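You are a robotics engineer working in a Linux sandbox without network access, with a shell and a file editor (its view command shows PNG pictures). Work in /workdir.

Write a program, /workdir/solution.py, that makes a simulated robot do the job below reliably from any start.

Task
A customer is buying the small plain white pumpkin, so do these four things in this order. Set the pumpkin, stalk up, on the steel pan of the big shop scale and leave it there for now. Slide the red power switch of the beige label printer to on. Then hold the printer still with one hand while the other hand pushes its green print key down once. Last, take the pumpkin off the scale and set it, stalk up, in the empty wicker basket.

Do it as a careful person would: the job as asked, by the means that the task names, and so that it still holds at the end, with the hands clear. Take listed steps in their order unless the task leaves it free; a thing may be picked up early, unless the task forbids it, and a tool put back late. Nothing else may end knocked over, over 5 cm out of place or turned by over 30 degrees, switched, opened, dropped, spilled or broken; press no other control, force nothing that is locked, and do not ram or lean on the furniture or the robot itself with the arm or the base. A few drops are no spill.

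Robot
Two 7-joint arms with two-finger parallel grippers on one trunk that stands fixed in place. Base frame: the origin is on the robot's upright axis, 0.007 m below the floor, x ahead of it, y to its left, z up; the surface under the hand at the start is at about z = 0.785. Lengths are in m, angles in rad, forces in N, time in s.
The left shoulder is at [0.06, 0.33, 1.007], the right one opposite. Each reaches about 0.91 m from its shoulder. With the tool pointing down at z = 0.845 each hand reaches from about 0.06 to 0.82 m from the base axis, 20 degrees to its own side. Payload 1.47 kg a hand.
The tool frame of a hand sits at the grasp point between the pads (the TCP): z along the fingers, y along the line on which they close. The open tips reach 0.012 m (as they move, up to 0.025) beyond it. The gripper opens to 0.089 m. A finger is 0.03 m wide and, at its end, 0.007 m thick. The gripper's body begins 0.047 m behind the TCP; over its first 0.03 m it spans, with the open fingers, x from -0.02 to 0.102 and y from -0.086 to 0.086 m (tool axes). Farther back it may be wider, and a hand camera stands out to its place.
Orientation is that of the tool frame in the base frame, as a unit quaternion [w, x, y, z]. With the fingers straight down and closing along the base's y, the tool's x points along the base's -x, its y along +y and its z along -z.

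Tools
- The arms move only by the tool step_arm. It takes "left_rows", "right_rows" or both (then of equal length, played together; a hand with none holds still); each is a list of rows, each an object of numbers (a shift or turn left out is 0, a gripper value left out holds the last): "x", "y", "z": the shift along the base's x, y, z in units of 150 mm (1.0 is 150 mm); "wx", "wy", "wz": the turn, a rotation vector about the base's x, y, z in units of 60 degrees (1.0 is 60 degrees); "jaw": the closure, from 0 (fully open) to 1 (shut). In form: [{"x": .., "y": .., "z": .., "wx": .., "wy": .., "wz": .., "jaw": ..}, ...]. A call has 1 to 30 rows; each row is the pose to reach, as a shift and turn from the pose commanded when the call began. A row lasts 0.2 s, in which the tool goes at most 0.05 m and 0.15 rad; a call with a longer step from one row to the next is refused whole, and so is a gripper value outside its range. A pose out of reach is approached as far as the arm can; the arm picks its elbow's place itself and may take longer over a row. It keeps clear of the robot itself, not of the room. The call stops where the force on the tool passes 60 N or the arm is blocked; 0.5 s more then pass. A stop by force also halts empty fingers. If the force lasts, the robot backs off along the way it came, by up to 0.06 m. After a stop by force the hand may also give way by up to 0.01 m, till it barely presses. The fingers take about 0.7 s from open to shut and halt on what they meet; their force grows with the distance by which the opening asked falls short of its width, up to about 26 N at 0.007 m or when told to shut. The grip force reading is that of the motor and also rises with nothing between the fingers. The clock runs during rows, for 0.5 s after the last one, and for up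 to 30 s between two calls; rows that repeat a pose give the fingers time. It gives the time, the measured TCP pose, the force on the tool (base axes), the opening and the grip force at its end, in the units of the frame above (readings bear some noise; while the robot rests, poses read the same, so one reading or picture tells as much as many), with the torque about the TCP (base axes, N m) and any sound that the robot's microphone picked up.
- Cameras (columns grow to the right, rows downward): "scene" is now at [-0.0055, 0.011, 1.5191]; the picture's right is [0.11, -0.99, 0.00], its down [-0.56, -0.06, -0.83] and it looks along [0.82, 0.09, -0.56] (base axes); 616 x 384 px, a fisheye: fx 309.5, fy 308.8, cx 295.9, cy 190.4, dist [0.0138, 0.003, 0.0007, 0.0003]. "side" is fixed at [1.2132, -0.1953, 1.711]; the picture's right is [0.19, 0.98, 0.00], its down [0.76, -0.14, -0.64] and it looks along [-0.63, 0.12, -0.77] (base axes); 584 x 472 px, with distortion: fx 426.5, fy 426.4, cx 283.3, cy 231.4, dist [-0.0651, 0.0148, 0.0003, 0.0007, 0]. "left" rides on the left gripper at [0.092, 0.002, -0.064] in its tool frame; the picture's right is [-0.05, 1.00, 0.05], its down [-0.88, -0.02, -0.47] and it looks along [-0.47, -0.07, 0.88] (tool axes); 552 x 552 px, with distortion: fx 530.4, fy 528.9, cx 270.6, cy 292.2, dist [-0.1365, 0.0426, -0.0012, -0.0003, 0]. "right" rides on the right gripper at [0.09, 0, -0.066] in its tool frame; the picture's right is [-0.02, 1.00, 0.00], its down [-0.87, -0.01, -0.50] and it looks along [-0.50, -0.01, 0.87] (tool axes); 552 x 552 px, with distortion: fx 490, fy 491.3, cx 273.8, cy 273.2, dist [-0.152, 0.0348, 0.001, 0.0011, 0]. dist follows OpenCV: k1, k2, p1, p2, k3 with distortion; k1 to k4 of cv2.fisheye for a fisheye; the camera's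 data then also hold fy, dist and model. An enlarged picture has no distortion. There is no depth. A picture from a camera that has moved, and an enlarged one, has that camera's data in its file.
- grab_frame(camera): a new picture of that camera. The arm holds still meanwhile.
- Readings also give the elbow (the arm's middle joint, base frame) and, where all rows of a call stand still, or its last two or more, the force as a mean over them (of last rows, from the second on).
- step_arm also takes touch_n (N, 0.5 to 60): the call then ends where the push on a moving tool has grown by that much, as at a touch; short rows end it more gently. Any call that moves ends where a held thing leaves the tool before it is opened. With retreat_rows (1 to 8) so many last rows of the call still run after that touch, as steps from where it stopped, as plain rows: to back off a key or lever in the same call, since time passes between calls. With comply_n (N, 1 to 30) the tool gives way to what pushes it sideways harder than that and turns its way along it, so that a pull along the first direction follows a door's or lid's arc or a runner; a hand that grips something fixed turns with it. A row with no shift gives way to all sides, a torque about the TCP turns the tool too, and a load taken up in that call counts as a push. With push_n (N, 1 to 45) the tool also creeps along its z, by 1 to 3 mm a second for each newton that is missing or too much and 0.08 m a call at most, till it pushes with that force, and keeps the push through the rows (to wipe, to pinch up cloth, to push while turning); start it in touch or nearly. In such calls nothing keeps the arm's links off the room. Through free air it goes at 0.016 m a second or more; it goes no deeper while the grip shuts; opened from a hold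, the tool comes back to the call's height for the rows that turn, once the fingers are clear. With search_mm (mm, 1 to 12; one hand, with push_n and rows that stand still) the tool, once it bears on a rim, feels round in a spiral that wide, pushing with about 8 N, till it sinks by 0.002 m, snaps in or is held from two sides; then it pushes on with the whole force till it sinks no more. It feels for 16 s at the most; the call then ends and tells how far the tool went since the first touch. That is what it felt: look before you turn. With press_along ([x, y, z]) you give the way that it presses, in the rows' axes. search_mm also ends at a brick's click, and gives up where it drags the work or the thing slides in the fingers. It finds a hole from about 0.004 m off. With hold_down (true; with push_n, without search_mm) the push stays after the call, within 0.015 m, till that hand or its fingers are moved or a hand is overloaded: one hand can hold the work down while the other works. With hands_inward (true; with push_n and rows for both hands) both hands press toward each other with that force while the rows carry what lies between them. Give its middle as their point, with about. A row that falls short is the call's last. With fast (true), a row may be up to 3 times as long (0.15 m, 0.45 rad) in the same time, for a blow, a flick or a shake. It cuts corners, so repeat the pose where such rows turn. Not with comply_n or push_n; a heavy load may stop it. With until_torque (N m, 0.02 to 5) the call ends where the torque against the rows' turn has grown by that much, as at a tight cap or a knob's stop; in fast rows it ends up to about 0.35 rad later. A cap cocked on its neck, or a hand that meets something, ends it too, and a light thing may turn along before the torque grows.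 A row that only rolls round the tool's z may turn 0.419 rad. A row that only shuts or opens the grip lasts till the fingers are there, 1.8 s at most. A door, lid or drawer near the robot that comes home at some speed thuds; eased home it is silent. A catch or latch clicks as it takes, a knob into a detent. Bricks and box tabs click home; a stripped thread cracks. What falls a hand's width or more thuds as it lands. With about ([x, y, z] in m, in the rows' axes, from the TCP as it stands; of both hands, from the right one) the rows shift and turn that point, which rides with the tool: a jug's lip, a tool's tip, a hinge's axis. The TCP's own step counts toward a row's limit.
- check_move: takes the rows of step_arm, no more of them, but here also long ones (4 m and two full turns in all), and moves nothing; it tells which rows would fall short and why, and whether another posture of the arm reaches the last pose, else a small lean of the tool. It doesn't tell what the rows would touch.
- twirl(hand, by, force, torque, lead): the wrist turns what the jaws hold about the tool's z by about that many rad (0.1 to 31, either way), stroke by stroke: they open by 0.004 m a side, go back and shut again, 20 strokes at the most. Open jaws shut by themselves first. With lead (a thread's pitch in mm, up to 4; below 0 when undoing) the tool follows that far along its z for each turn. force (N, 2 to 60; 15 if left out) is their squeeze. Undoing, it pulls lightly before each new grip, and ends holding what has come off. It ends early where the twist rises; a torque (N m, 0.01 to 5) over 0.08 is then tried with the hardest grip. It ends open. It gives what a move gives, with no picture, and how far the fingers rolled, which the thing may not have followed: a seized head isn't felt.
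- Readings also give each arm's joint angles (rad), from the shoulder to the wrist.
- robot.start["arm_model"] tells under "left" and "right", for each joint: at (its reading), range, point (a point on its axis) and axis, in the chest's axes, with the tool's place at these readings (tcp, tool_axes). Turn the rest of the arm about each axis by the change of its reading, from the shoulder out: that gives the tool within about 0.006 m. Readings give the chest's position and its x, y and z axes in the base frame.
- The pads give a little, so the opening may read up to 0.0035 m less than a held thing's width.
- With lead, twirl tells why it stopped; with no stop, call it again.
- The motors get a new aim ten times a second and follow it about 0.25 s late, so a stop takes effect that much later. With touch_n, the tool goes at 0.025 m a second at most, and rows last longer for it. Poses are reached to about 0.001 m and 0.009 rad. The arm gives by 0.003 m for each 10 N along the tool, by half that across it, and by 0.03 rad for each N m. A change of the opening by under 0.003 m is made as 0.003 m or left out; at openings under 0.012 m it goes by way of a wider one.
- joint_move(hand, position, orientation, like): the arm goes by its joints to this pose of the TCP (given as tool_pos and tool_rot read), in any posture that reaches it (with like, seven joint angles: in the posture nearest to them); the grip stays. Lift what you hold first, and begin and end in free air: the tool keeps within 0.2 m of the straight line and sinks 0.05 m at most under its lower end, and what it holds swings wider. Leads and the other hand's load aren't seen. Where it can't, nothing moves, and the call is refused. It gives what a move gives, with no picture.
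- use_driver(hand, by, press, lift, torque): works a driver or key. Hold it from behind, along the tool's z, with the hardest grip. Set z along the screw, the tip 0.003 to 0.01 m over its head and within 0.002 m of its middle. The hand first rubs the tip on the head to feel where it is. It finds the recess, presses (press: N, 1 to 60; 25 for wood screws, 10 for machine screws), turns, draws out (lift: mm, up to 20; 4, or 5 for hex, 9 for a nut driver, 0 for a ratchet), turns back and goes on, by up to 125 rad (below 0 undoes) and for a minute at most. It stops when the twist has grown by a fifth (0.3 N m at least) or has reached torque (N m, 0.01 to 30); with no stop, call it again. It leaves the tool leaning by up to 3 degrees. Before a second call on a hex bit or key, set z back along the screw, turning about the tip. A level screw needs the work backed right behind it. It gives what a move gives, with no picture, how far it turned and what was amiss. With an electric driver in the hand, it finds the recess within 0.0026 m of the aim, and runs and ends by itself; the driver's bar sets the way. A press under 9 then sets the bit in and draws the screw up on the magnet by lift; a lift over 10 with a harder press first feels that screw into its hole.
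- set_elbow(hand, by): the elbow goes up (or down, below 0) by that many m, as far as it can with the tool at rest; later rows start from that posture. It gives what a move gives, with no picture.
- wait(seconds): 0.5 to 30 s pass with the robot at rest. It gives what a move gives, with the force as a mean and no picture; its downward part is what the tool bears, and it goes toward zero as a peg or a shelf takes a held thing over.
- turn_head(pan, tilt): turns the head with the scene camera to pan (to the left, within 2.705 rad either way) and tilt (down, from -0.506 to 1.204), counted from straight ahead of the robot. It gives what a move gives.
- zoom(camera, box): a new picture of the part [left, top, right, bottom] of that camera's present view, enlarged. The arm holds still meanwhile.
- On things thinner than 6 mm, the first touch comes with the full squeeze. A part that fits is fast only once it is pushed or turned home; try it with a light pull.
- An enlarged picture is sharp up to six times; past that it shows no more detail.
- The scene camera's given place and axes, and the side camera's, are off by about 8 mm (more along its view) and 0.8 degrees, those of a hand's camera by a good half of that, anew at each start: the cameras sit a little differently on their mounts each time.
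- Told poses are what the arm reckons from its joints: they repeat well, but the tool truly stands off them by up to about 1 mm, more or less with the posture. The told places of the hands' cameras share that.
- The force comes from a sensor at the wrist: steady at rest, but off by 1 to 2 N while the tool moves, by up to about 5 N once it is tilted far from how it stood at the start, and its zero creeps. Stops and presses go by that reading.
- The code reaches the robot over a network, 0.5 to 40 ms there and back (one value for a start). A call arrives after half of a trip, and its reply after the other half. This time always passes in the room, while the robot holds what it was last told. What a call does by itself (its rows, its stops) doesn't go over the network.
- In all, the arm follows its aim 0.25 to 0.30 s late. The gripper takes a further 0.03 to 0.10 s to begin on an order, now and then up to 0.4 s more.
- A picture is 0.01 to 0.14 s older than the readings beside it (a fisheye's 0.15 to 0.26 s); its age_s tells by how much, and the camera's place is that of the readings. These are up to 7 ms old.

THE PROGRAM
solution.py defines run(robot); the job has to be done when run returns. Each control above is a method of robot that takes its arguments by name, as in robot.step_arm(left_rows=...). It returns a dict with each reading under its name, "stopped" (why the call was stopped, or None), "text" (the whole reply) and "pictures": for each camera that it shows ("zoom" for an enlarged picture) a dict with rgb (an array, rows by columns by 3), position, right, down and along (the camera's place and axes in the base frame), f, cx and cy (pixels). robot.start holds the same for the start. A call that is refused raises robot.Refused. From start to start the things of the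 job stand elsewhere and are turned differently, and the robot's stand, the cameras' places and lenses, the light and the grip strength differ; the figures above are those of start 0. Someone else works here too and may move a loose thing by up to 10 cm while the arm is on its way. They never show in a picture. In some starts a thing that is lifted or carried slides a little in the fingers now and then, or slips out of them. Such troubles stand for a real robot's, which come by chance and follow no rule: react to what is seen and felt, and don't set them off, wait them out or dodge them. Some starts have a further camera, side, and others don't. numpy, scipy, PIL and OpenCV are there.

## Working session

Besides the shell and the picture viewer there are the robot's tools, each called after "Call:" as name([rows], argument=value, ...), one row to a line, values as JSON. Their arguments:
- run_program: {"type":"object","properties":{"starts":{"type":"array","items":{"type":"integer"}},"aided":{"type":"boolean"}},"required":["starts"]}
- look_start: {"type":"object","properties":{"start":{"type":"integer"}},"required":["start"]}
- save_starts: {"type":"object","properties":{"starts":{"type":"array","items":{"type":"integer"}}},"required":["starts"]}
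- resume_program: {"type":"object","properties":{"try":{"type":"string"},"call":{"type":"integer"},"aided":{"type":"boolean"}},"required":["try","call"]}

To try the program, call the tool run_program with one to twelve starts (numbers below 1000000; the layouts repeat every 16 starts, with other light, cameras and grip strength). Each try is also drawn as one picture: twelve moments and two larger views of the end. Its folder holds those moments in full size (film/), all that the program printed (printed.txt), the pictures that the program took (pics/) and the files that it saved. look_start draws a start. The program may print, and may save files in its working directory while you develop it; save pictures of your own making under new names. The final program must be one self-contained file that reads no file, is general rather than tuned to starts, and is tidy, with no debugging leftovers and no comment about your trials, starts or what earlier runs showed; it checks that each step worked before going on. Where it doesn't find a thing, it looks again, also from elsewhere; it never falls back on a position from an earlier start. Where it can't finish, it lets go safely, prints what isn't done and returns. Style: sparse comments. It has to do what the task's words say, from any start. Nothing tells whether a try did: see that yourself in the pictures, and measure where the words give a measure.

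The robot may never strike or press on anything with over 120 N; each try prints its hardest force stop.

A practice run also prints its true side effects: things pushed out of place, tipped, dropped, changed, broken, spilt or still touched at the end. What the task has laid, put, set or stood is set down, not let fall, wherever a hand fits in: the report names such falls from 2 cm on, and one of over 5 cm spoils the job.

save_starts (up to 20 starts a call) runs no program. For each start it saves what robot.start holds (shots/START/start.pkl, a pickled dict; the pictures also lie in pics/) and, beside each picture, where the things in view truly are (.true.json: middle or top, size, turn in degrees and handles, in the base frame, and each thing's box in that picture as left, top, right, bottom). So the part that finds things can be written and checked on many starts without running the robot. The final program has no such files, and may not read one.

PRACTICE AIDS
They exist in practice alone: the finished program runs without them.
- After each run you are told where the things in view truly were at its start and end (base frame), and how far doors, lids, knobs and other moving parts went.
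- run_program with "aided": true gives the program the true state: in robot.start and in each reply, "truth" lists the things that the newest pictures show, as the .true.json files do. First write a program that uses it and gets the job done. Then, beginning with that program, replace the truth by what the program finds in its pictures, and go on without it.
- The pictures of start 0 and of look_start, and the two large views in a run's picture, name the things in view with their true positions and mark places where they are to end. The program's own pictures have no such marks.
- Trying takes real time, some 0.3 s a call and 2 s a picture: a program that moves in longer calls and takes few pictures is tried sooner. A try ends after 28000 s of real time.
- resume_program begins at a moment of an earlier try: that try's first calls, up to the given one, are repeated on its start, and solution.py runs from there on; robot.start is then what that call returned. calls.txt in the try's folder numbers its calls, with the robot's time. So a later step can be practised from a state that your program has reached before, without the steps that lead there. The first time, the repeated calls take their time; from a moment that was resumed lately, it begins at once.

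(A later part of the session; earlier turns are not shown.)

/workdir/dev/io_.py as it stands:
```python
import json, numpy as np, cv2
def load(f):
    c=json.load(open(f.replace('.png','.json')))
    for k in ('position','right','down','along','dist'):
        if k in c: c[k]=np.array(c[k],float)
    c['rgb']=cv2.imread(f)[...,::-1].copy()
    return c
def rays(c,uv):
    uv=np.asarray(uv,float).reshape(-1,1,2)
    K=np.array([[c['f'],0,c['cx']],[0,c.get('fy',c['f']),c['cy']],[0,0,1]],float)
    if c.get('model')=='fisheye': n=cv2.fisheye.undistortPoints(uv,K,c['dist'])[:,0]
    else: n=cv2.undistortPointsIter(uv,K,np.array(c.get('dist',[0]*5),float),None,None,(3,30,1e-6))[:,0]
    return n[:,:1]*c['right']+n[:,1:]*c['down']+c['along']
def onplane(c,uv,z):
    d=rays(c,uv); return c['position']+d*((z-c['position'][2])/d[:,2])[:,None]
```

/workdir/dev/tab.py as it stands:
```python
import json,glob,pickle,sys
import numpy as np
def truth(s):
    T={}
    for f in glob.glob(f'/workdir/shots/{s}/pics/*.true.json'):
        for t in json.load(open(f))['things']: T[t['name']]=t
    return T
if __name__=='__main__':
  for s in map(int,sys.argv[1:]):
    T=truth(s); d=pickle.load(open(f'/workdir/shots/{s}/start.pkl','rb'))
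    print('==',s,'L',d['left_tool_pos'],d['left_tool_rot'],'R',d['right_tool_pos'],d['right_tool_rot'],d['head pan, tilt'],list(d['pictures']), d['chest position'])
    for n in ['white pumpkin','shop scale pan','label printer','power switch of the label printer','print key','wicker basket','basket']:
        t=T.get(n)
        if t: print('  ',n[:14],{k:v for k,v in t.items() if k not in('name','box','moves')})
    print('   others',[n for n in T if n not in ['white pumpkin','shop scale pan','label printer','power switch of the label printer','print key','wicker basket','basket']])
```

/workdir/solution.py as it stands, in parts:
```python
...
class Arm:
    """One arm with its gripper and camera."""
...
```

View /workdir/dev/m.png

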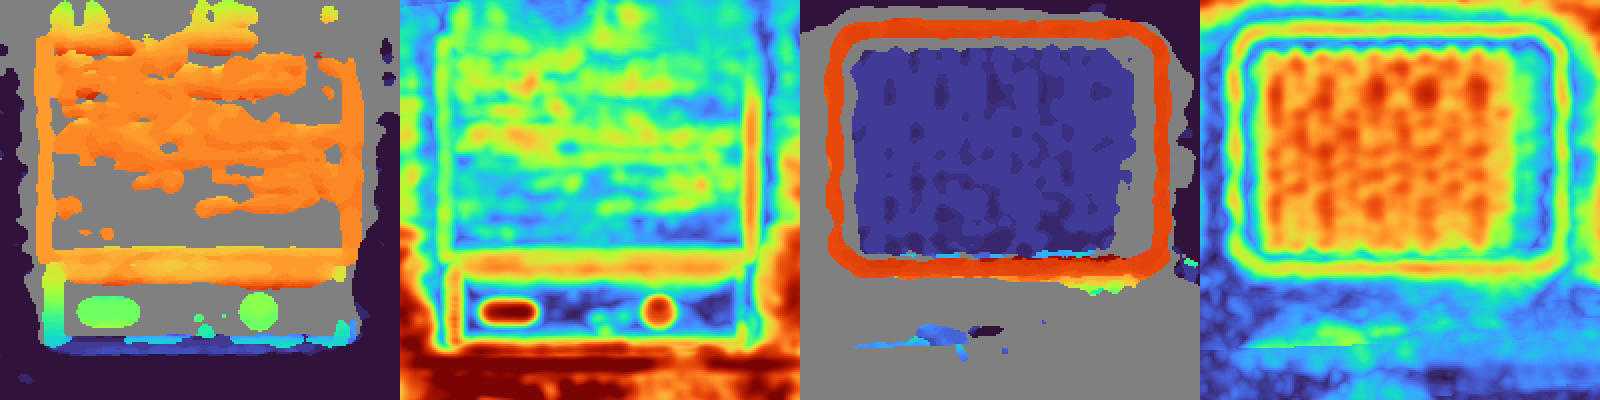

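```bash
cd /workdir && ls . src dev runs && cat src/1_core.py
```

```text
.:
dev
pics
runs
shots
solution.py
src
start0

dev:
base.py
hull9.npy
io_.py
m.png
m_scene0.png
m_scene1.png
m_side0.png
m_side1.png
mont.py
off.py
ringfix.pkl
survey_run.py
t1.py
t2.py
t3.py
t4.py
t5.py
t6.py
t7.py
tab.py

runs:
002_start0
004_start9
005_start0
005_start9
006_start13
007_start0
007_start13
007_start36
008_start14
008_start19
008_start2
008_start6

src:
1_core.py
2_survey.py
"""Weigh the white pumpkin, switch the label printer on, print, and put the pumpkin in the basket."""
import itertools
from dataclasses import dataclass, replace
from functools import cache, cached_property

import cv2
import numpy as np
from scipy import ndimage
from scipy.optimize import least_squares, minimize
from scipy.spatial import cKDTree
from scipy.spatial.transform import Rotation

UP = np.array([0.0, 0.0, 1.0])


class Trouble(Exception):
    """A step could not be done."""


# ---------------------------------------------------------------- geometry

def unit(v):
    return np.asarray(v, float) / np.linalg.norm(v)


def turn(vector):
    return cv2.Rodrigues(np.asarray(vector, float))[0]


def turn_between(start, end):
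    return Rotation.from_matrix(end @ start.T).as_rotvec()


def yawed(angle):
    return turn([0, 0, angle])


def heading(v):
    return float(np.arctan2(v[1], v[0]))


def wrap(angle):
    return (angle + np.pi) % (2 * np.pi) - np.pi


def at_height(p, z):
    return np.array([p[0], p[1], z])


def apart(a, b):
    return float(np.hypot(a[0] - b[0], a[1] - b[1]))


def pointing(azimuth, tilt):
    """Tool axes with the fingers tilted from straight down toward azimuth, the camera on that side."""
    return yawed(azimuth) @ turn([0, -tilt, 0]) @ np.diag([1.0, -1.0, -1.0])


def line(start, end, step, turn_step):
    """Evenly spaced poses after start, up to end."""
    shift, spin = end[0] - start[0], turn_between(start[1], end[1])
    n = int(np.ceil(max(1, np.linalg.norm(shift) / step, np.linalg.norm(spin) / turn_step) - 1e-6))
    return [(start[0] + shift * i / n, turn(spin * i / n) @ start[1]) for i in range(1, n + 1)]


def polyline(poses, step, turn_step):
    return [pose for a, b in zip(poses, poses[1:]) for pose in line(a, b, step, turn_step)]


# ---------------------------------------------------------------- arms

def both_sides(balls):
    return balls + [(x, -y, z, r) for x, y, z, r in balls]


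# The hand as balls (x, y, z, radius) in the tool frame.
PALM = both_sides([(0, .02, -.075, .03)]) + [
    (0, 0, -.11, .047), (0, 0, -.15, .047), (0, 0, -.19, .047), (0, 0, -.245, .055),
    (.098, 0, -.076, .028), (.065, 0, -.11, .015)]
OPEN_HAND = np.array(PALM + both_sides([
    (.008, .047, .005, .008), (-.008, .047, .005, .008), (0, .048, -.012, .014),
    (0, .056, -.033, .017), (0, .067, -.052, .019), (0, .045, -.08, .02)]))
SHUT_HAND = np.array(PALM + both_sides([(0, .017, -.03, .02), (0, .022, -.055, .022)])
                     + [(.007, 0, .016, .011), (-.007, 0, .016, .011), (0, 0, -.002, .018)])
SHUT_TIP = np.array([(x, y, .0245) for x in (-.015, .015) for y in (-.007, .007)])
OPEN_TIPS = np.array([(x, y, .0125) for x in (-.015, .015) for y in (-.0515, .0515)])


def placed(balls, pose):
    return np.column_stack([pose[0] + balls[:, :3] @ pose[1].T, balls[:, 3]])


def gap_between(a, b):
    return float((np.linalg.norm(a[:, None, :3] - b[:, :3], axis=2) - a[:, None, 3] - b[:, 3]).min())


class Chain:
    """Kinematics of one arm."""

    def __init__(self, model, chest):
        self.rest = np.array(model["at"])
        self.low, self.high = np.array(model["range"]).T + [[.04], [-.04]]
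        self.points = np.array(model["point"]) + chest
        self.axes = np.array([unit(a) for a in model["axis"]])
        self.tcp = np.array(model["tcp"]) + chest
        self.tool = Rotation.from_matrix(np.array(model["tool_axes"]).T).as_matrix()
        self.shoulder, elbow, wrist = self.points[[0, 3, 5]]
        self.length = np.linalg.norm(elbow - self.shoulder) + np.linalg.norm(wrist - elbow)
        offset = (self.tcp - wrist) @ self.tool
        self.wrist_back, self.wrist_aside = offset[2], np.hypot(*offset[:2])

    def forward(self, q):
        rot, shift, points, axes = np.eye(3), np.zeros(3), np.empty((7, 3)), np.empty((7, 3))
        for i, angle in enumerate(q - self.rest):
            points[i], axes[i] = rot @ self.points[i] + shift, rot @ self.axes[i]
            rot = rot @ turn(self.axes[i] * angle)
            shift = points[i] - rot @ self.points[i]
        return rot @ self.tcp + shift, rot @ self.tool, points, axes

    def spare_reach(self, pose):
        z = pose[1][:, 2]
        v = pose[0] - self.wrist_back * z - self.shoulder
        return self.length - np.hypot(v @ z, np.linalg.norm(v - (v @ z) * z) - self.wrist_aside)

    def solve(self, pose, q, elbow_up=0.0):
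        q = np.array(q, float)
        for i in range(50):
            p, rot, points, axes = self.forward(q)
            error = np.r_[pose[0] - p, .3 * cv2.Rodrigues(pose[1] @ rot.T)[0][:, 0]]
            jac = np.vstack([np.cross(axes, p - points).T, .3 * axes.T])
            inverse = jac.T @ np.linalg.inv(jac @ jac.T + 1e-4 * np.eye(6))
            wish = -np.eye(7)[2] * q[2] * elbow_up * (i < 35)
            change = inverse @ (error - jac @ wish) + wish
            q = np.clip(q + change * min(1, .4 / (abs(change).max() + 1e-9)), self.low, self.high)
            if abs(change).max() < 3e-3:
                break
        return q if np.linalg.norm(error) < .002 else None

    def posture(self, pose):
        """Elbow-up joint angles for a pose, or None."""
        if self.spare_reach(pose) < .004:
            return None
        out = heading(pose[0] - self.wrist_back * pose[1][:, 2] - self.shoulder)
        sense = self.axes[0, 2]
        roll = wrap(out - heading(np.cross(UP, pose[1][:, 1])))
        return self.solve(pose, [sense * out, 0, 0, 1.8, 0, 1.3, sense * roll], elbow_up=.5)

    def follow(self, poses, q):
        """Joint angles along a path, or None where it can't be followed."""
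        angles = []
        for pose in poses:
            q = self.solve(pose, q) if self.spare_reach(pose) > .004 else None
            if q is None:
                return None
            angles.append(q)
        return angles

    def balls(self, q, hand):
        p, rot, points, _ = self.forward(q)
        limbs = np.vstack([np.linspace(points[0], points[3], 5), np.linspace(points[3], points[5], 7)])
        return np.vstack([placed(hand, (p, rot)), np.column_stack([limbs, np.full(12, .065)])])


class Arm:
    """One arm with its gripper and camera."""

    def __init__(self, robot, name, readings):
        self.robot, self.name, self.readings = robot, name, readings
        self.side = 1 if name == "left" else -1
        self.chain = Chain(readings["arm_model"][name], np.array(readings["chest position"]))
        self.aim = p, rot = self.pose
        self.mount = np.zeros(6)
        self.views = []
        first = self.keep(readings["pictures"][name])
        self.lens_place, self.lens_axis = (first.place - p) @ rot, first.axes[:, 2] @ rot

    def read(self, what):
        return np.array(self.readings[f"{self.name}_{what}"], float)

    @property
    def pose(self):
        return self.read("tool_pos"), Rotation.from_quat(np.roll(self.read("tool_rot"), -1)).as_matrix()

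    @property
    def angles(self):
        return self.read("joint angles")

    def play(self, rows, **options):
        reply = self.robot.step_arm(**{f"{self.name}_rows": rows}, **options)
        self.readings.update(reply)
        if reply["stopped"] or "push_n" in options:
            self.aim = self.pose
        return reply["stopped"]

    def row(self, pose):
        values = np.r_[(pose[0] - self.aim[0]) / .15, turn_between(self.aim[1], pose[1]) / (np.pi / 3)]
        return dict(zip(("x", "y", "z", "wx", "wy", "wz"), values.tolist()))

    def move(self, *poses, step=.04, turn_step=.13, **options):
        """Go through the poses along straight lines; returns why it stopped, or None."""
        path = polyline([self.aim, *poses], step, turn_step)
        for i in range(0, len(path), 22):
            part = path[i:i + 22]
            stopped = self.play([self.row(pose) for pose in part], **options)
            if stopped:
                return stopped
            self.aim = part[-1]
        return None

    def shift(self, by, **options):
        return self.move((self.aim[0] + by, self.aim[1]), **options)

    def swing(self, pose):
        """Go to a pose by the joints, ending with the elbow up."""
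        q = self.chain.posture(pose)
        if q is None:
            raise Trouble(f"the {self.name} arm has no posture for a pose on its way")
        quaternion = np.roll(Rotation.from_matrix(pose[1]).as_quat(), 1)
        self.readings.update(self.robot.joint_move(
            hand=self.name, position=pose[0].tolist(), orientation=quaternion.tolist(), like=q.tolist()))
        self.aim = pose
        if self.readings["stopped"]:
            self.aim = self.pose
            raise Trouble(f"the {self.name} arm was stopped on its way")

    def jaw(self, closure):
        self.play([{"jaw": closure}] * 2)
        return float(self.read("width"))

    def steady_force(self):
        self.play([{"z": 0.0}] * 4)
        return self.read("mean force")

    def look(self):
        self.readings.update(self.robot.wait(seconds=.5))
        return self.keep(self.robot.grab_frame(camera=self.name)["pictures"][self.name])

    def keep(self, picture):
        view, (p, rot), half = View(picture, self.mount), self.pose, float(self.read("width")) / 2
        tip = .03 - .29 * half
        finger = np.array([(x, half + y, z) for x in (-.02, .02)
                           for y, z in ((-.005, tip), (.013, tip), (-.005, -.045), (.04, -.045))])
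        for side in (1, -1):
            view.hide(p + finger * [1, side, 1] @ rot.T)
        self.views.append(view)
        return view

    def viewing(self, eye, target, azimuth):
        """The tool pose that puts the camera at eye, looking at target."""
        rot = pointing(azimuth, .52)
        now, wanted = rot @ self.lens_axis, unit(np.subtract(target, eye))
        axis = np.cross(now, wanted)
        rot = turn(axis / np.sinc(np.arccos(np.clip(now @ wanted, -1, 1)) / np.pi)) @ rot
        return np.asarray(eye) - rot @ self.lens_place, rot


# ---------------------------------------------------------------- pictures

class View:
    """A hand camera's picture, freed of distortion. mount is that camera's correction, shared by its views."""

    def __init__(self, picture, mount):
        self.mount = mount
        self.told_place = np.array(picture["position"], float)
        self.told_axes = np.column_stack([picture[k] for k in ("right", "down", "along")])
        lens = np.array([[picture["f"], 0, picture["cx"]],
                         [0, picture.get("fy", picture["f"]), picture["cy"]], [0, 0, 1]], float)
        border = 24
        self.lens = lens + [[0, 0, border], [0, 0, border], [0, 0, 0]]
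        rows, columns = picture["rgb"].shape[:2]
        tools = cv2.fisheye if picture.get("model") == "fisheye" else cv2
        u, v = tools.initUndistortRectifyMap(lens, np.array(picture.get("dist", [0] * 5), float), np.eye(3),
                                             self.lens, (columns + 2 * border, rows + 2 * border), cv2.CV_32FC1)
        self.rgb = cv2.remap(np.asarray(picture["rgb"], np.uint8), u, v, cv2.INTER_CUBIC,
                             borderMode=cv2.BORDER_REPLICATE)
        self.valid = np.uint8((u > 1) & (u < columns - 2) & (v > 1) & (v < rows - 2))

    @property
    def place(self):
        return self.told_place + self.told_axes @ self.mount[:3]

    @property
    def axes(self):
        return self.told_axes @ turn(self.mount[3:])

    def project(self, points):
        q = (np.asarray(points) - self.place) @ self.axes @ self.lens.T
        return q[..., :2] / np.maximum(q[..., 2:], 1e-3)

    def hide(self, points):
        cv2.fillConvexPoly(self.valid, cv2.convexHull(np.int32(self.project(points))), 0)

    def sample(self, image, points):
        """The values of image at points in space; zero where they are not in sight."""
        pixels = np.float32(self.project(points).reshape(-1, 2))
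        count = len(pixels)
        pixels = np.resize(pixels, (count // 1000 + 1, 1000, 2))
        values = cv2.remap(image, pixels, None, cv2.INTER_LINEAR)
        values[cv2.remap(self.valid, pixels, None, cv2.INTER_NEAREST) == 0] = 0
        return values.reshape(-1, *image.shape[2:])[:count].reshape(np.shape(points)[:-1] + image.shape[2:])

    def rays(self, pixels):
        pixels = np.asarray(pixels, float)
        return np.concatenate([pixels, np.ones_like(pixels[..., :1])], -1) @ (self.axes @ np.linalg.inv(self.lens)).T

    def on_plane(self, pixels, z):
        rays, place = self.rays(pixels), self.place
        return place + rays * (z - place[2]) / rays[..., 2:]

    def flatten(self, image, corner, cell, shape):
        """image as seen on the level plane through corner; rows run along x, columns along y."""
        plane = np.column_stack([[0, cell, 0], [cell, 0, 0], corner - self.place])
        return cv2.warpPerspective(image, self.lens @ self.axes.T @ plane, shape[::-1],
                                   flags=cv2.INTER_LINEAR | cv2.WARP_INVERSE_MAP)

    @cached_property
    def tones(self):
        """Log brightness, red against green, and yellow against blue."""
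        r, g, b = cv2.split(np.log(cv2.GaussianBlur(np.float32(self.rgb), (0, 0), .8) + 12))
        return cv2.merge([(r + g + b) / 3, r - g, (r + g) / 2 - b])

    @cached_property
    def detail(self):
        """Fine structure with evened-out contrast."""
        light = self.tones[..., 0].copy()
        fine = light - cv2.GaussianBlur(light, (0, 0), 3)
        return fine / np.sqrt(cv2.GaussianBlur(fine * fine, (0, 0), 4) + .012 ** 2) * self.valid

    @cached_property
    def features(self):
        grey = cv2.cvtColor(self.rgb, cv2.COLOR_RGB2GRAY)
        sift = cv2.SIFT_create(contrastThreshold=.012, enable_precise_upscale=True)
        points = sift.detect(grey, cv2.erode(self.valid, np.ones((9, 9))))
        strongest = {(int(k.pt[0] // 14), int(k.pt[1] // 14)): k for k in sorted(points, key=lambda k: k.response)}
        points, descriptors = sift.compute(grey, list(strongest.values()))
        return np.array([k.pt for k in points]), descriptors
```

```bash
cd /workdir && cat src/2_survey.py && cat dev/survey_run.py && cat dev/off.py
```

```text
@cache
def matches(a, b):
    """Pixels of the same spots in two views."""
    (pa, da), (pb, db) = a.features, b.features
    if min(len(pa), len(pb)) < 10:
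        return np.zeros((0, 2)), np.zeros((0, 2))
    pairs = [m for m, n in cv2.BFMatcher().knnMatch(da, db, k=2) if m.distance < .72 * n.distance]
    pa, pb = pa[[m.queryIdx for m in pairs]], pb[[m.trainIdx for m in pairs]]
    if len(pairs) < 12:
        return pa[:0], pb[:0]
    _, agree = cv2.findHomography(pa, pb, cv2.RANSAC, 1.5)
    keep = np.flatnonzero(agree) if agree is not None and agree.sum() >= 10 else []
    keep = keep[::len(keep) // 50 + 1]
    return pa[keep], pb[keep]


def calibrate(arms):
    """Correct the cameras' mounts till all views agree on the counter's grain; returns the counter's height."""
    views = [view for arm in arms for view in arm.views]
    levels = np.arange(.55, 1.0, .004)
    pairs, heights = [], []
    for a, b in itertools.combinations(views, 2):
        pa, pb = matches(a, b)
        if len(pa) and np.linalg.norm(a.place - b.place) > .05:
            z = levels[:, None, None]
            misfit = np.median(np.linalg.norm(a.on_plane(pa, z) - b.on_plane(pb, z), axis=2), axis=1)
            pairs.append((a, b, pa, pb, misfit))
            heights += [np.argmin(misfit)] * len(pa)
    if len(pairs) < 6:
        raise Trouble("the counter can't be made out")
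    level = int(np.median(heights))
    pairs = [pair for pair in pairs if pair[4][level] < .03]
    spread = np.tile(np.repeat([.003, .006], 3), len(arms))

    def residuals(x):
        for arm, mount in zip(arms, x[1:].reshape(-1, 6)):
            arm.mount[:] = mount
        return np.concatenate([(a.on_plane(pa, x[0]) - b.on_plane(pb, x[0]))[:, :2].ravel()
                               * 700 / np.hypot(a.place[2] - x[0], b.place[2] - x[0])
                               for a, b, pa, pb, _ in pairs] + [np.tile(x[1:] / spread / 6, 36)])

    x = np.r_[levels[level], np.concatenate([arm.mount for arm in arms])]
    for tolerance in (4, .7):
        x = least_squares(residuals, x, loss="cauchy", f_scale=tolerance, x_scale=.001, ftol=1e-4).x
    residuals(x)
    return float(x[0])


class Relief:
    """Heights over a part of the counter, from the level at which the views agree."""
    CELL, LEVEL = .004, .004

    def __init__(self, views, counter, low, high, tallest=.3):
        self.low, self.counter = np.array(low), counter
        cells = np.int32((np.array(high) - low) / self.CELL)
        shape, size = tuple(2 * cells), tuple(cells[::-1])
        self.levels = np.arange(0, tallest, self.LEVEL)
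        self.agreement = np.zeros((len(self.levels), *cells), np.float32)

        def pooled(image):
            return cv2.GaussianBlur(cv2.resize(image, size, interpolation=cv2.INTER_AREA), (0, 0), 1.2)

        for i, level in enumerate(self.levels):
            corner = at_height(self.low - self.CELL / 4, counter + level)
            total, squares, count = np.zeros((3, *shape), np.float32)
            for view in views:
                flat = view.flatten(view.detail, corner, self.CELL / 2, shape)
                total += flat
                squares += flat * flat
                count += flat != 0
            pairs = np.maximum(count * (count - 1), 1)
            likeness = pooled((total * total - squares) / pairs) / (pooled(squares / np.maximum(count, 1)) + .1)
            self.agreement[i] = likeness * pooled(np.maximum(count - 1, 0) / np.maximum(count, 1))
        best = self.agreement.max(0)
        height = np.float32(self.levels[np.argmax(self.agreement - .8 * self.levels[:, None, None], 0)])
        sure = (best > .36) & (abs(height - cv2.medianBlur(height, 5)) < .01)
        self.height = np.where(ndimage.binary_opening(sure, np.ones((3, 3))), height, np.nan)

    def place_of(self, cells):
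        return self.low + np.asarray(cells) * self.CELL


STATIONS = [((.50, .53, 1.43), (.56, .55), .9), ((.37, .46, 1.46), (.38, .50), .3), ((.56, .34, 1.42), (.66, .33), .2),
            ((.42, .27, 1.46), (.38, .27), -.3), ((.52, .14, 1.42), (.68, .08), -.5), ((.38, .08, 1.44), (.36, .05), -1.2)]
def run(robot):
    import pickle
    rd=dict(robot.start); arms=[Arm(robot,n,rd) for n in ('right','left')]
    T={t['name']:t for t in robot.start['truth']}
    poses={a:[a.viewing(np.array(e)*[1,a.side,1],[t[0],t[1]*a.side,.78],az*a.side) for e,t,az in STATIONS] for a in arms}
    for a in arms:
        a.move((at_height(a.aim[0],max(a.aim[0][2],1.18)),a.aim[1])); a.swing(poses[a][0])
    for a in arms:
        for p in poses[a]:
            st=a.move(p); a.look()
            if st or np.linalg.norm(a.pose[0]-p[0])>.002: print(a.name,st,a.pose[0]-p[0],a.angles,a.chain.spare_reach(p))
        a.swing(poses[a][1])
    a=arms[0]
    c=np.array(T['white pumpkin']['centre']); az=heading(c-a.chain.shoulder)
    p=a.viewing(c+[0,0,.45],c,az); a.swing(p)
    a.move(a.viewing(c+[0,0,.30],c,az)); a.look()
    a.move(p)
    c=(np.array(T['print key']['centre'])+T['power switch of the label printer']['centre'])/2; az=heading(c-a.chain.shoulder)
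    a.swing(a.viewing(c+[0,0,.40],c,az)); a.move(a.viewing(c+[0,0,.27],c,az)); a.look()
import sys,glob,pickle,time,os,re
sys.path.insert(0,'/workdir/dev')
from io_ import load
from tab import truth
exec(''.join(open(f).read() for f in sorted(glob.glob('/workdir/src/*.py'))))
np.set_printoptions(suppress=True,precision=4,linewidth=200)
def alltruth(s):
    T={}
    for k in (s%16+16,s%16,s): T.update(truth(k))
    return T
def offline(d):
    "arms with all views of a run (fingers taken as open unless a log says otherwise)"
    s=int(d.rstrip('/').split('start')[-1])
    if os.path.exists(d+'/log.pkl'):
        L=pickle.load(open(d+'/log.pkl','rb')); rd=L['start']
    else:
        L=None; rd=pickle.load(open(f'/workdir/shots/{s}/start.pkl','rb'))
    arms=[Arm(None,n,dict(rd)) for n in ('right','left')]
    for a in arms:
        if L:
            for n,pic,r in L['looks']:
                if n==a.name: a.readings.update(r); a.keep(pic).tag=r.get('tag')
            continue
        C=a.aim[1].T@a.views[0].told_axes
        for f in sorted(glob.glob(f'{d}/pics/*_{a.name}.png'))[1:]:
            c=load(f); A=np.column_stack([c[k] for k in ('right','down','along')]); R=A@C.T
            a.readings[a.name+'_tool_pos']=c['position']-R@a.lens_place
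            a.readings[a.name+'_tool_rot']=np.roll(Rotation.from_matrix(R).as_quat(),1)
            a.keep(c)
    return arms,alltruth(s)
def colour(h,top=.28):
    im=cv2.applyColorMap(np.uint8(np.clip(np.nan_to_num(h)/top*255,0,255)),cv2.COLORMAP_TURBO); im[np.isnan(h)]=128; return im
```

```bash
cd /workdir && cat dev/tab.py dev/io_.py dev/mont.py; ls runs/008_start2 runs/008_start2/pics; cat shots/0/pics/*scene*.true.json | head -c 3000; cat dev/t7.py | head -60
```

```text
import json,glob,pickle,sys
import numpy as np
def truth(s):
    T={}
    for f in glob.glob(f'/workdir/shots/{s}/pics/*.true.json'):
        for t in json.load(open(f))['things']: T[t['name']]=t
    return T
if __name__=='__main__':
  for s in map(int,sys.argv[1:]):
    T=truth(s); d=pickle.load(open(f'/workdir/shots/{s}/start.pkl','rb'))
    print('==',s,'L',d['left_tool_pos'],d['left_tool_rot'],'R',d['right_tool_pos'],d['right_tool_rot'],d['head pan, tilt'],list(d['pictures']), d['chest position'])
    for n in ['white pumpkin','shop scale pan','label printer','power switch of the label printer','print key','wicker basket','basket']:
        t=T.get(n)
        if t: print('  ',n[:14],{k:v for k,v in t.items() if k not in('name','box','moves')})
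    print('   others',[n for n in T if n not in ['white pumpkin','shop scale pan','label printer','power switch of the label printer','print key','wicker basket','basket']])
import json, numpy as np, cv2
def load(f):
    c=json.load(open(f.replace('.png','.json')))
    for k in ('position','right','down','along','dist'):
        if k in c: c[k]=np.array(c[k],float)
    c['rgb']=cv2.imread(f)[...,::-1].copy()
    return c
def rays(c,uv):
    uv=np.asarray(uv,float).reshape(-1,1,2)
    K=np.array([[c['f'],0,c['cx']],[0,c.get('fy',c['f']),c['cy']],[0,0,1]],float)
    if c.get('model')=='fisheye': n=cv2.fisheye.undistortPoints(uv,K,c['dist'])[:,0]
    else: n=cv2.undistortPointsIter(uv,K,np.array(c.get('dist',[0]*5),float),None,None,(3,30,1e-6))[:,0]
    return n[:,:1]*c['right']+n[:,1:]*c['down']+c['along']
def onplane(c,uv,z):
    d=rays(c,uv); return c['position']+d*((z-c['position'][2])/d[:,2])[:,None]
import sys
from PIL import Image, ImageDraw
out=sys.argv[1]; cols=int(sys.argv[2]); fs=sys.argv[3:]
ims=[Image.open(f).convert('RGB') for f in fs]
w=max(i.width for i in ims); h=max(i.height for i in ims)
rows=(len(ims)+cols-1)//cols
M=Image.new('RGB',(w*cols,h*rows))
for k,i in enumerate(ims):
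    ImageDraw.Draw(i).text((3,3),'/'.join(fs[k].split('/')[-3:]),fill=(255,255,0))
    M.paste(i,(w*(k%cols),h*(k//cols)))
if M.width>1900: M=M.resize((1900,int(M.height*1900/M.width)),Image.LANCZOS)
M.save(out)
runs/008_start2:
calls.txt
film
film.png
pics
printed.txt
solution.py

runs/008_start2/pics:
000_left.json
000_left.png
000_right.json
000_right.png
000_scene.json
000_scene.png
000_side.json
000_side.png
009_right.json
009_right.png
013_right.json
013_right.png
016_right.json
016_right.png
020_right.json
020_right.png
023_right.json
023_right.png
027_right.json
027_right.png
031_left.json
031_left.png
035_left.json
035_left.png
038_left.json
038_left.png
042_left.json
042_left.png
045_left.json
045_left.png
049_left.json
049_left.png
055_right.json
055_right.png
061_right.json
061_right.png
{"time_s": 0.0, "things": [{"name": "white pumpkin", "centre": [0.413, -0.33, 0.818], "size": [0.093, 0.104, 0.066], "yaw": -29.0, "tilt": 7, "foot_top_z": [0.778, 0.857], "box": [420, 308, 465, 351]}, {"name": "shop scale pan", "top": [0.831, -0.178, 0.893], "size": [0.303, 0.225], "yaw": -90.0}, {"name": "power switch of the label printer", "centre": [0.428, -0.141, 0.872], "handles": [[0.428, -0.141, 0.875]], "moves": "slides", "axis": [-0.06, 1.0, 0.0], "now": 0.0, "shut_open": [0.0, 0.016], "box": [374, 306, 381, 316]}, {"name": "label printer", "centre": [0.38, -0.098, 0.824], "size": [0.123, 0.204, 0.077], "yaw": 93.0, "tilt": 0, "foot_top_z": [0.785, 0.862], "box": [328, 299, 395, 382]}, {"name": "print key", "centre": [0.423, -0.065, 0.871], "handles": [[0.423, -0.065, 0.875]], "moves": "slides", "axis": [0.0, 0.0, -1.0], "now": -0.0, "shut_open": [0.0, 0.004], "box": [340, 305, 355, 316]}, {"name": "basket", "top": [0.335, 0.287, 0.794], "size": [0.289, 0.197], "yaw":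 90.0}, {"name": "lid of the label printer", "centre": [0.326, -0.101, 0.867], "handles": [[0.361, -0.099, 0.882]], "moves": "turns", "axis": [0.06, -1.0, 0.0], "pivot": [0.278, -0.104, 0.869], "now": -0.0, "shut_open": [0.0, 105.0], "box": [333, 325, 394, 370]}, {"name": "wicker basket", "centre": [0.335, 0.287, 0.847], "size": [0.348, 0.256, 0.123], "yaw": 90.0, "tilt": 0, "foot_top_z": [0.785, 0.908], "box": [107, 261, 277, 388]}, {"name": "ink pad", "centre": [0.574, 0.108, 0.793], "size": [0.113, 0.073, 0.014], "yaw": -132.0, "tilt": 0, "foot_top_z": [0.785, 0.8], "box": [266, 261, 308, 297]}, {"name": "rubber stamp", "centre": [0.563, 0.227, 0.825], "size": [0.064, 0.032, 0.08], "yaw": -35.0, "tilt": 0, "foot_top_z": [0.785, 0.865], "handles": [[0.563, 0.227, 0.848]], "box": [235, 257, 258, 280]}, {"name": "order card", "centre": [0.548, -0.047, 0.786], "size": [0.13, 0.078, 0.001], "yaw": -101.0, "tilt": 0, "foot_top_z": [0.785, 0.786], "box": [313, 275, 362, 305]}, {"name": "lid of the ink pad", "centre": [0.629, 0.059, 0.787], "handles": [[0.656, 0.035, 0.791]], "moves": "turns", "axis": [0.66, 0.75, 0.0], "pivot": [0.601, 0.083, 0.794], "now": 180.0, "shut_open": [0.0, 180.0], "box": [285, 250, 327, 284]}]}from off import *
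# mean agreement volumes in the frames of the scale and the basket
acc={'shop scale pan':[], 'basket':[]}
for d in sorted(glob.glob('/workdir/runs/008_*')):
    arms,T=offline(d); del arms[0].views[7:]
    z=calibrate(arms); R=Relief([v for a in arms for v in a.views[1:]],z,(.1,-.8),(1.04,.84))
    s=T['shop scale pan']['size'][0]/.296
    for n in acc:
        g=np.mgrid[0:.14:.002,-.25:.15:.002,-.2:.2:.002]; P=np.stack([g[1],g[2],g[0]],-1)*s
        yaw=np.radians((T[n]['yaw']+180)%180-90)
        P=P@yawed(yaw).T+[*T[n]['top'][:2],0]
        acc[n].append(ndimage.map_coordinates(R.agreement,[P[...,2]/R.LEVEL,(P[...,0]-R.low[0])/R.CELL,(P[...,1]-R.low[1])/R.CELL],order=1))
ims=[]
for n in acc:
    A=np.mean(acc[n],0); h=A.argmax(0)*.002; b=A.max(0)
    ims+= [colour(np.where(b>.25,h,np.nan),.14),colour(b,.7)]
    for name,prof,o in (('x',A[:,:,60:140].mean(2),-.25),('y',A[:,85:150].mean(1),-.2),('ylogo',A[:,41:46].mean(1),-.2),('xtare',A[:,:,67:73].mean(2),-.25)):
        m=prof.max(0); print(n,name,['%.3f h%.3f %.2f'%(o+i*.002,prof[:,i].argmax()*.002,m[i]) for i in range(3,len(m)-3) if m[i]==m[i-3:i+4].max() and m[i]>.3 and prof[:,i].argmax()>0])
cv2.imwrite('m.png',cv2.resize(np.hstack([i[::-1,::-1] for i in ims]),None,fx=2,fy=2,interpolation=0))
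```

View /workdir/start0/pics/000_scene.png

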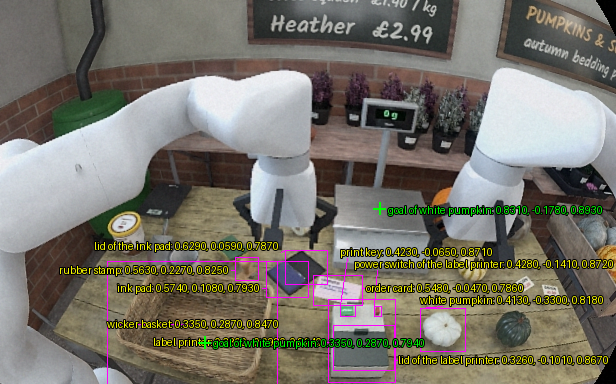

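```bash
cd /workdir && python3 dev/mont.py dev/m.png 5 $(ls runs/008_start14/pics/*.png | grep -v 000_)
```

```text
(no output)
```

View /workdir/dev/m.png

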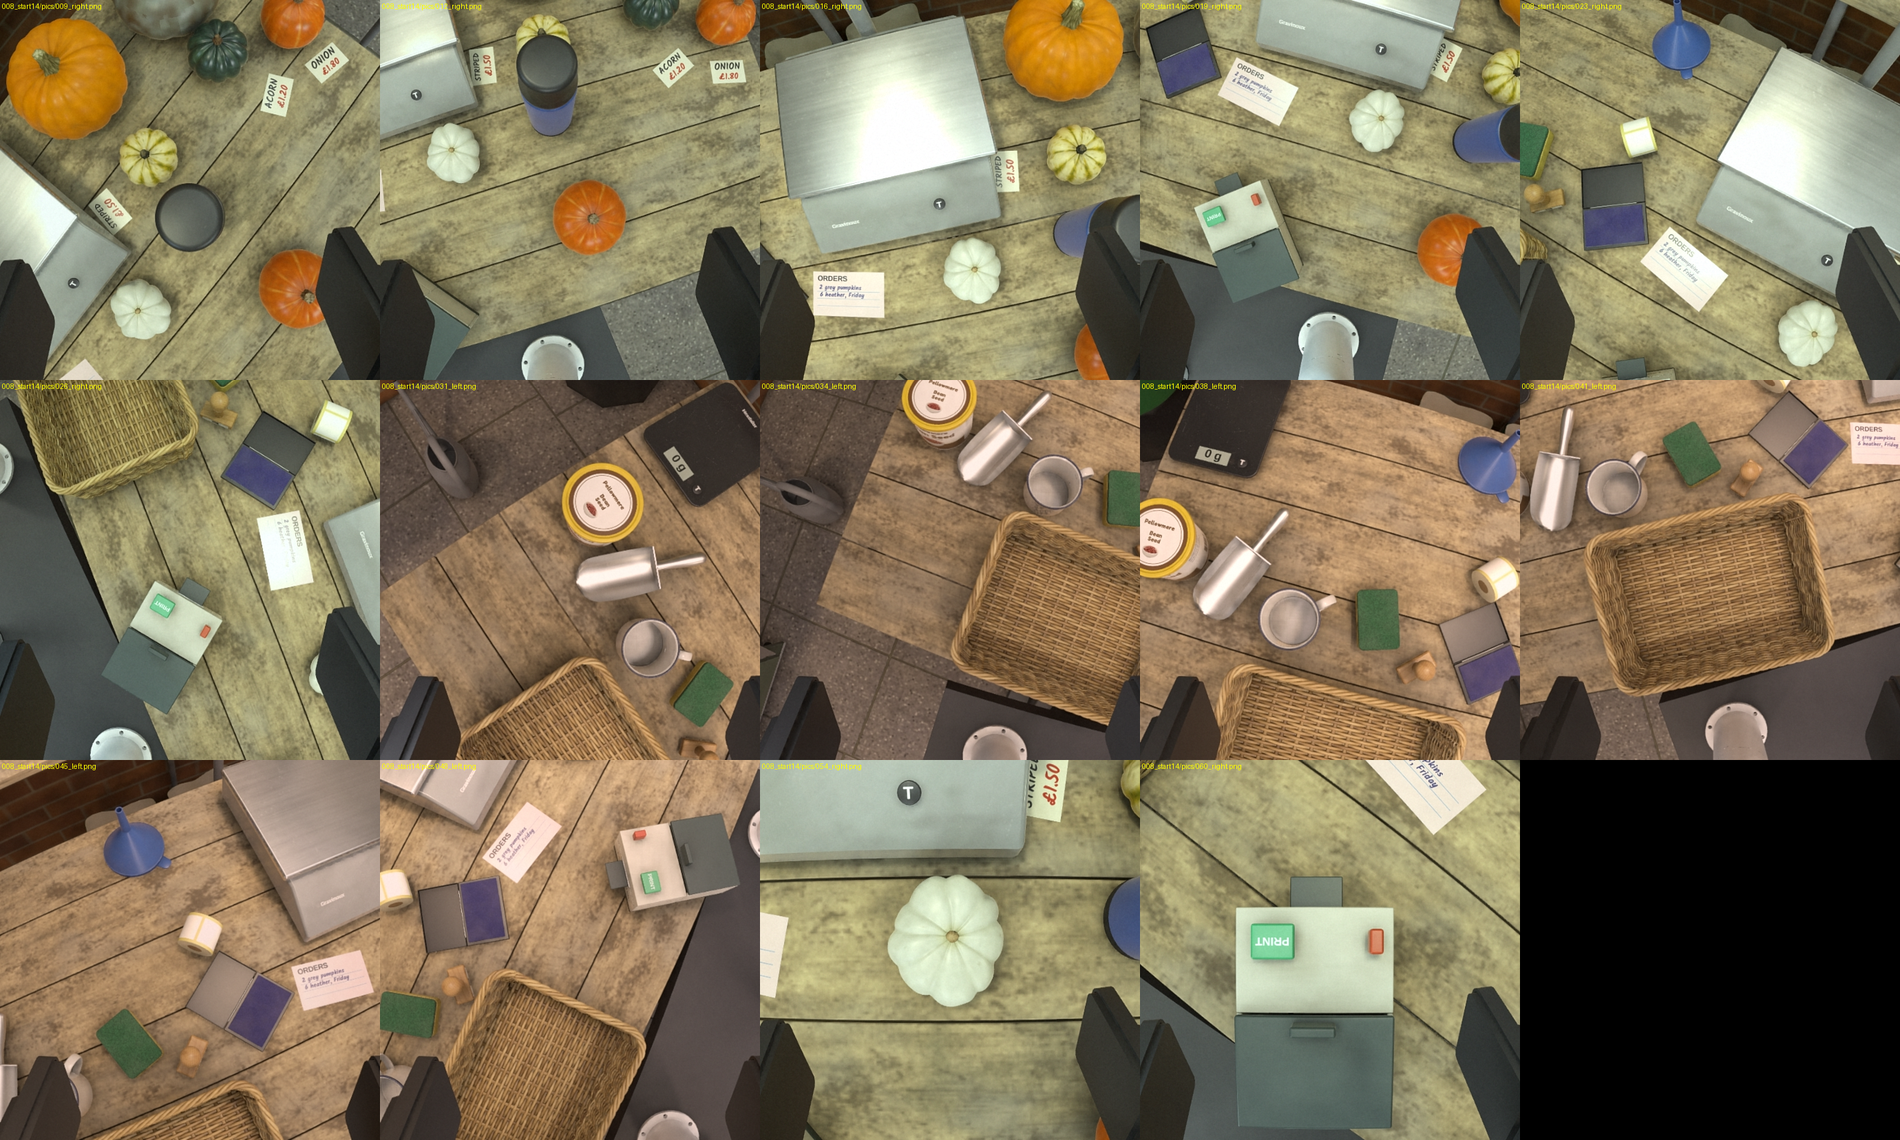

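```bash
cd /workdir && cat > dev/build.sh <<'EOF'
#!/bin/bash
# build.sh            -> final solution.py
# build.sh f1 f2 ...  -> src + logging wrapper + extra dev files
cd /workdir
if [ $# -eq 0 ]; then cat src/*.py > solution.py; else cat src/*.py "$@" dev/logwrap.py > solution.py; fi
python3 -m py_compile solution.py && wc -l solution.py
EOF
chmod +x dev/build.sh
cat > dev/logwrap.py <<'EOF'


import pickle as _pickle, time as _time, traceback as _tb, sys as _sys
np.set_printoptions(suppress=True, precision=4, linewidth=200)
_LOG = {'looks': []}
_keep = Arm.keep
def _logged_keep(self, picture):
    if self.views:
        f = _sys._getframe(2)
        r = {k: v for k, v in self.readings.items() if k not in ('pictures', 'arm_model', 'text')}
        r['tag'] = f.f_back.f_code.co_name + '/' + f.f_code.co_name
        _LOG['looks'].append((self.name, picture, r))
    return _keep(self, picture)
Arm.keep = _logged_keep
_run = run
def run(robot):
    _LOG['start'] = dict(robot.start)
    try:
        _run(robot)
    except Exception:
        print(_tb.format_exc()[-1500:])
    finally:
        _pickle.dump(_LOG, open('log.pkl', 'wb'))
EOF
sed -i 's/1\.43)/1.48)/; s/1\.46)/1.51)/g; s/1\.42)/1.47)/g; s/1\.44)/1.49)/' dev/survey_run.py && head -3 dev/survey_run.py && dev/build.sh dev/survey_run.py
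```

```text
STATIONS = [((.50, .53, 1.48), (.56, .55), .9), ((.37, .46, 1.51), (.38, .50), .3), ((.56, .34, 1.47), (.66, .33), .2),
            ((.42, .27, 1.51), (.38, .27), -.3), ((.52, .14, 1.47), (.68, .08), -.5), ((.38, .08, 1.49), (.36, .05), -1.2)]
def run(robot):
464 solution.py
```

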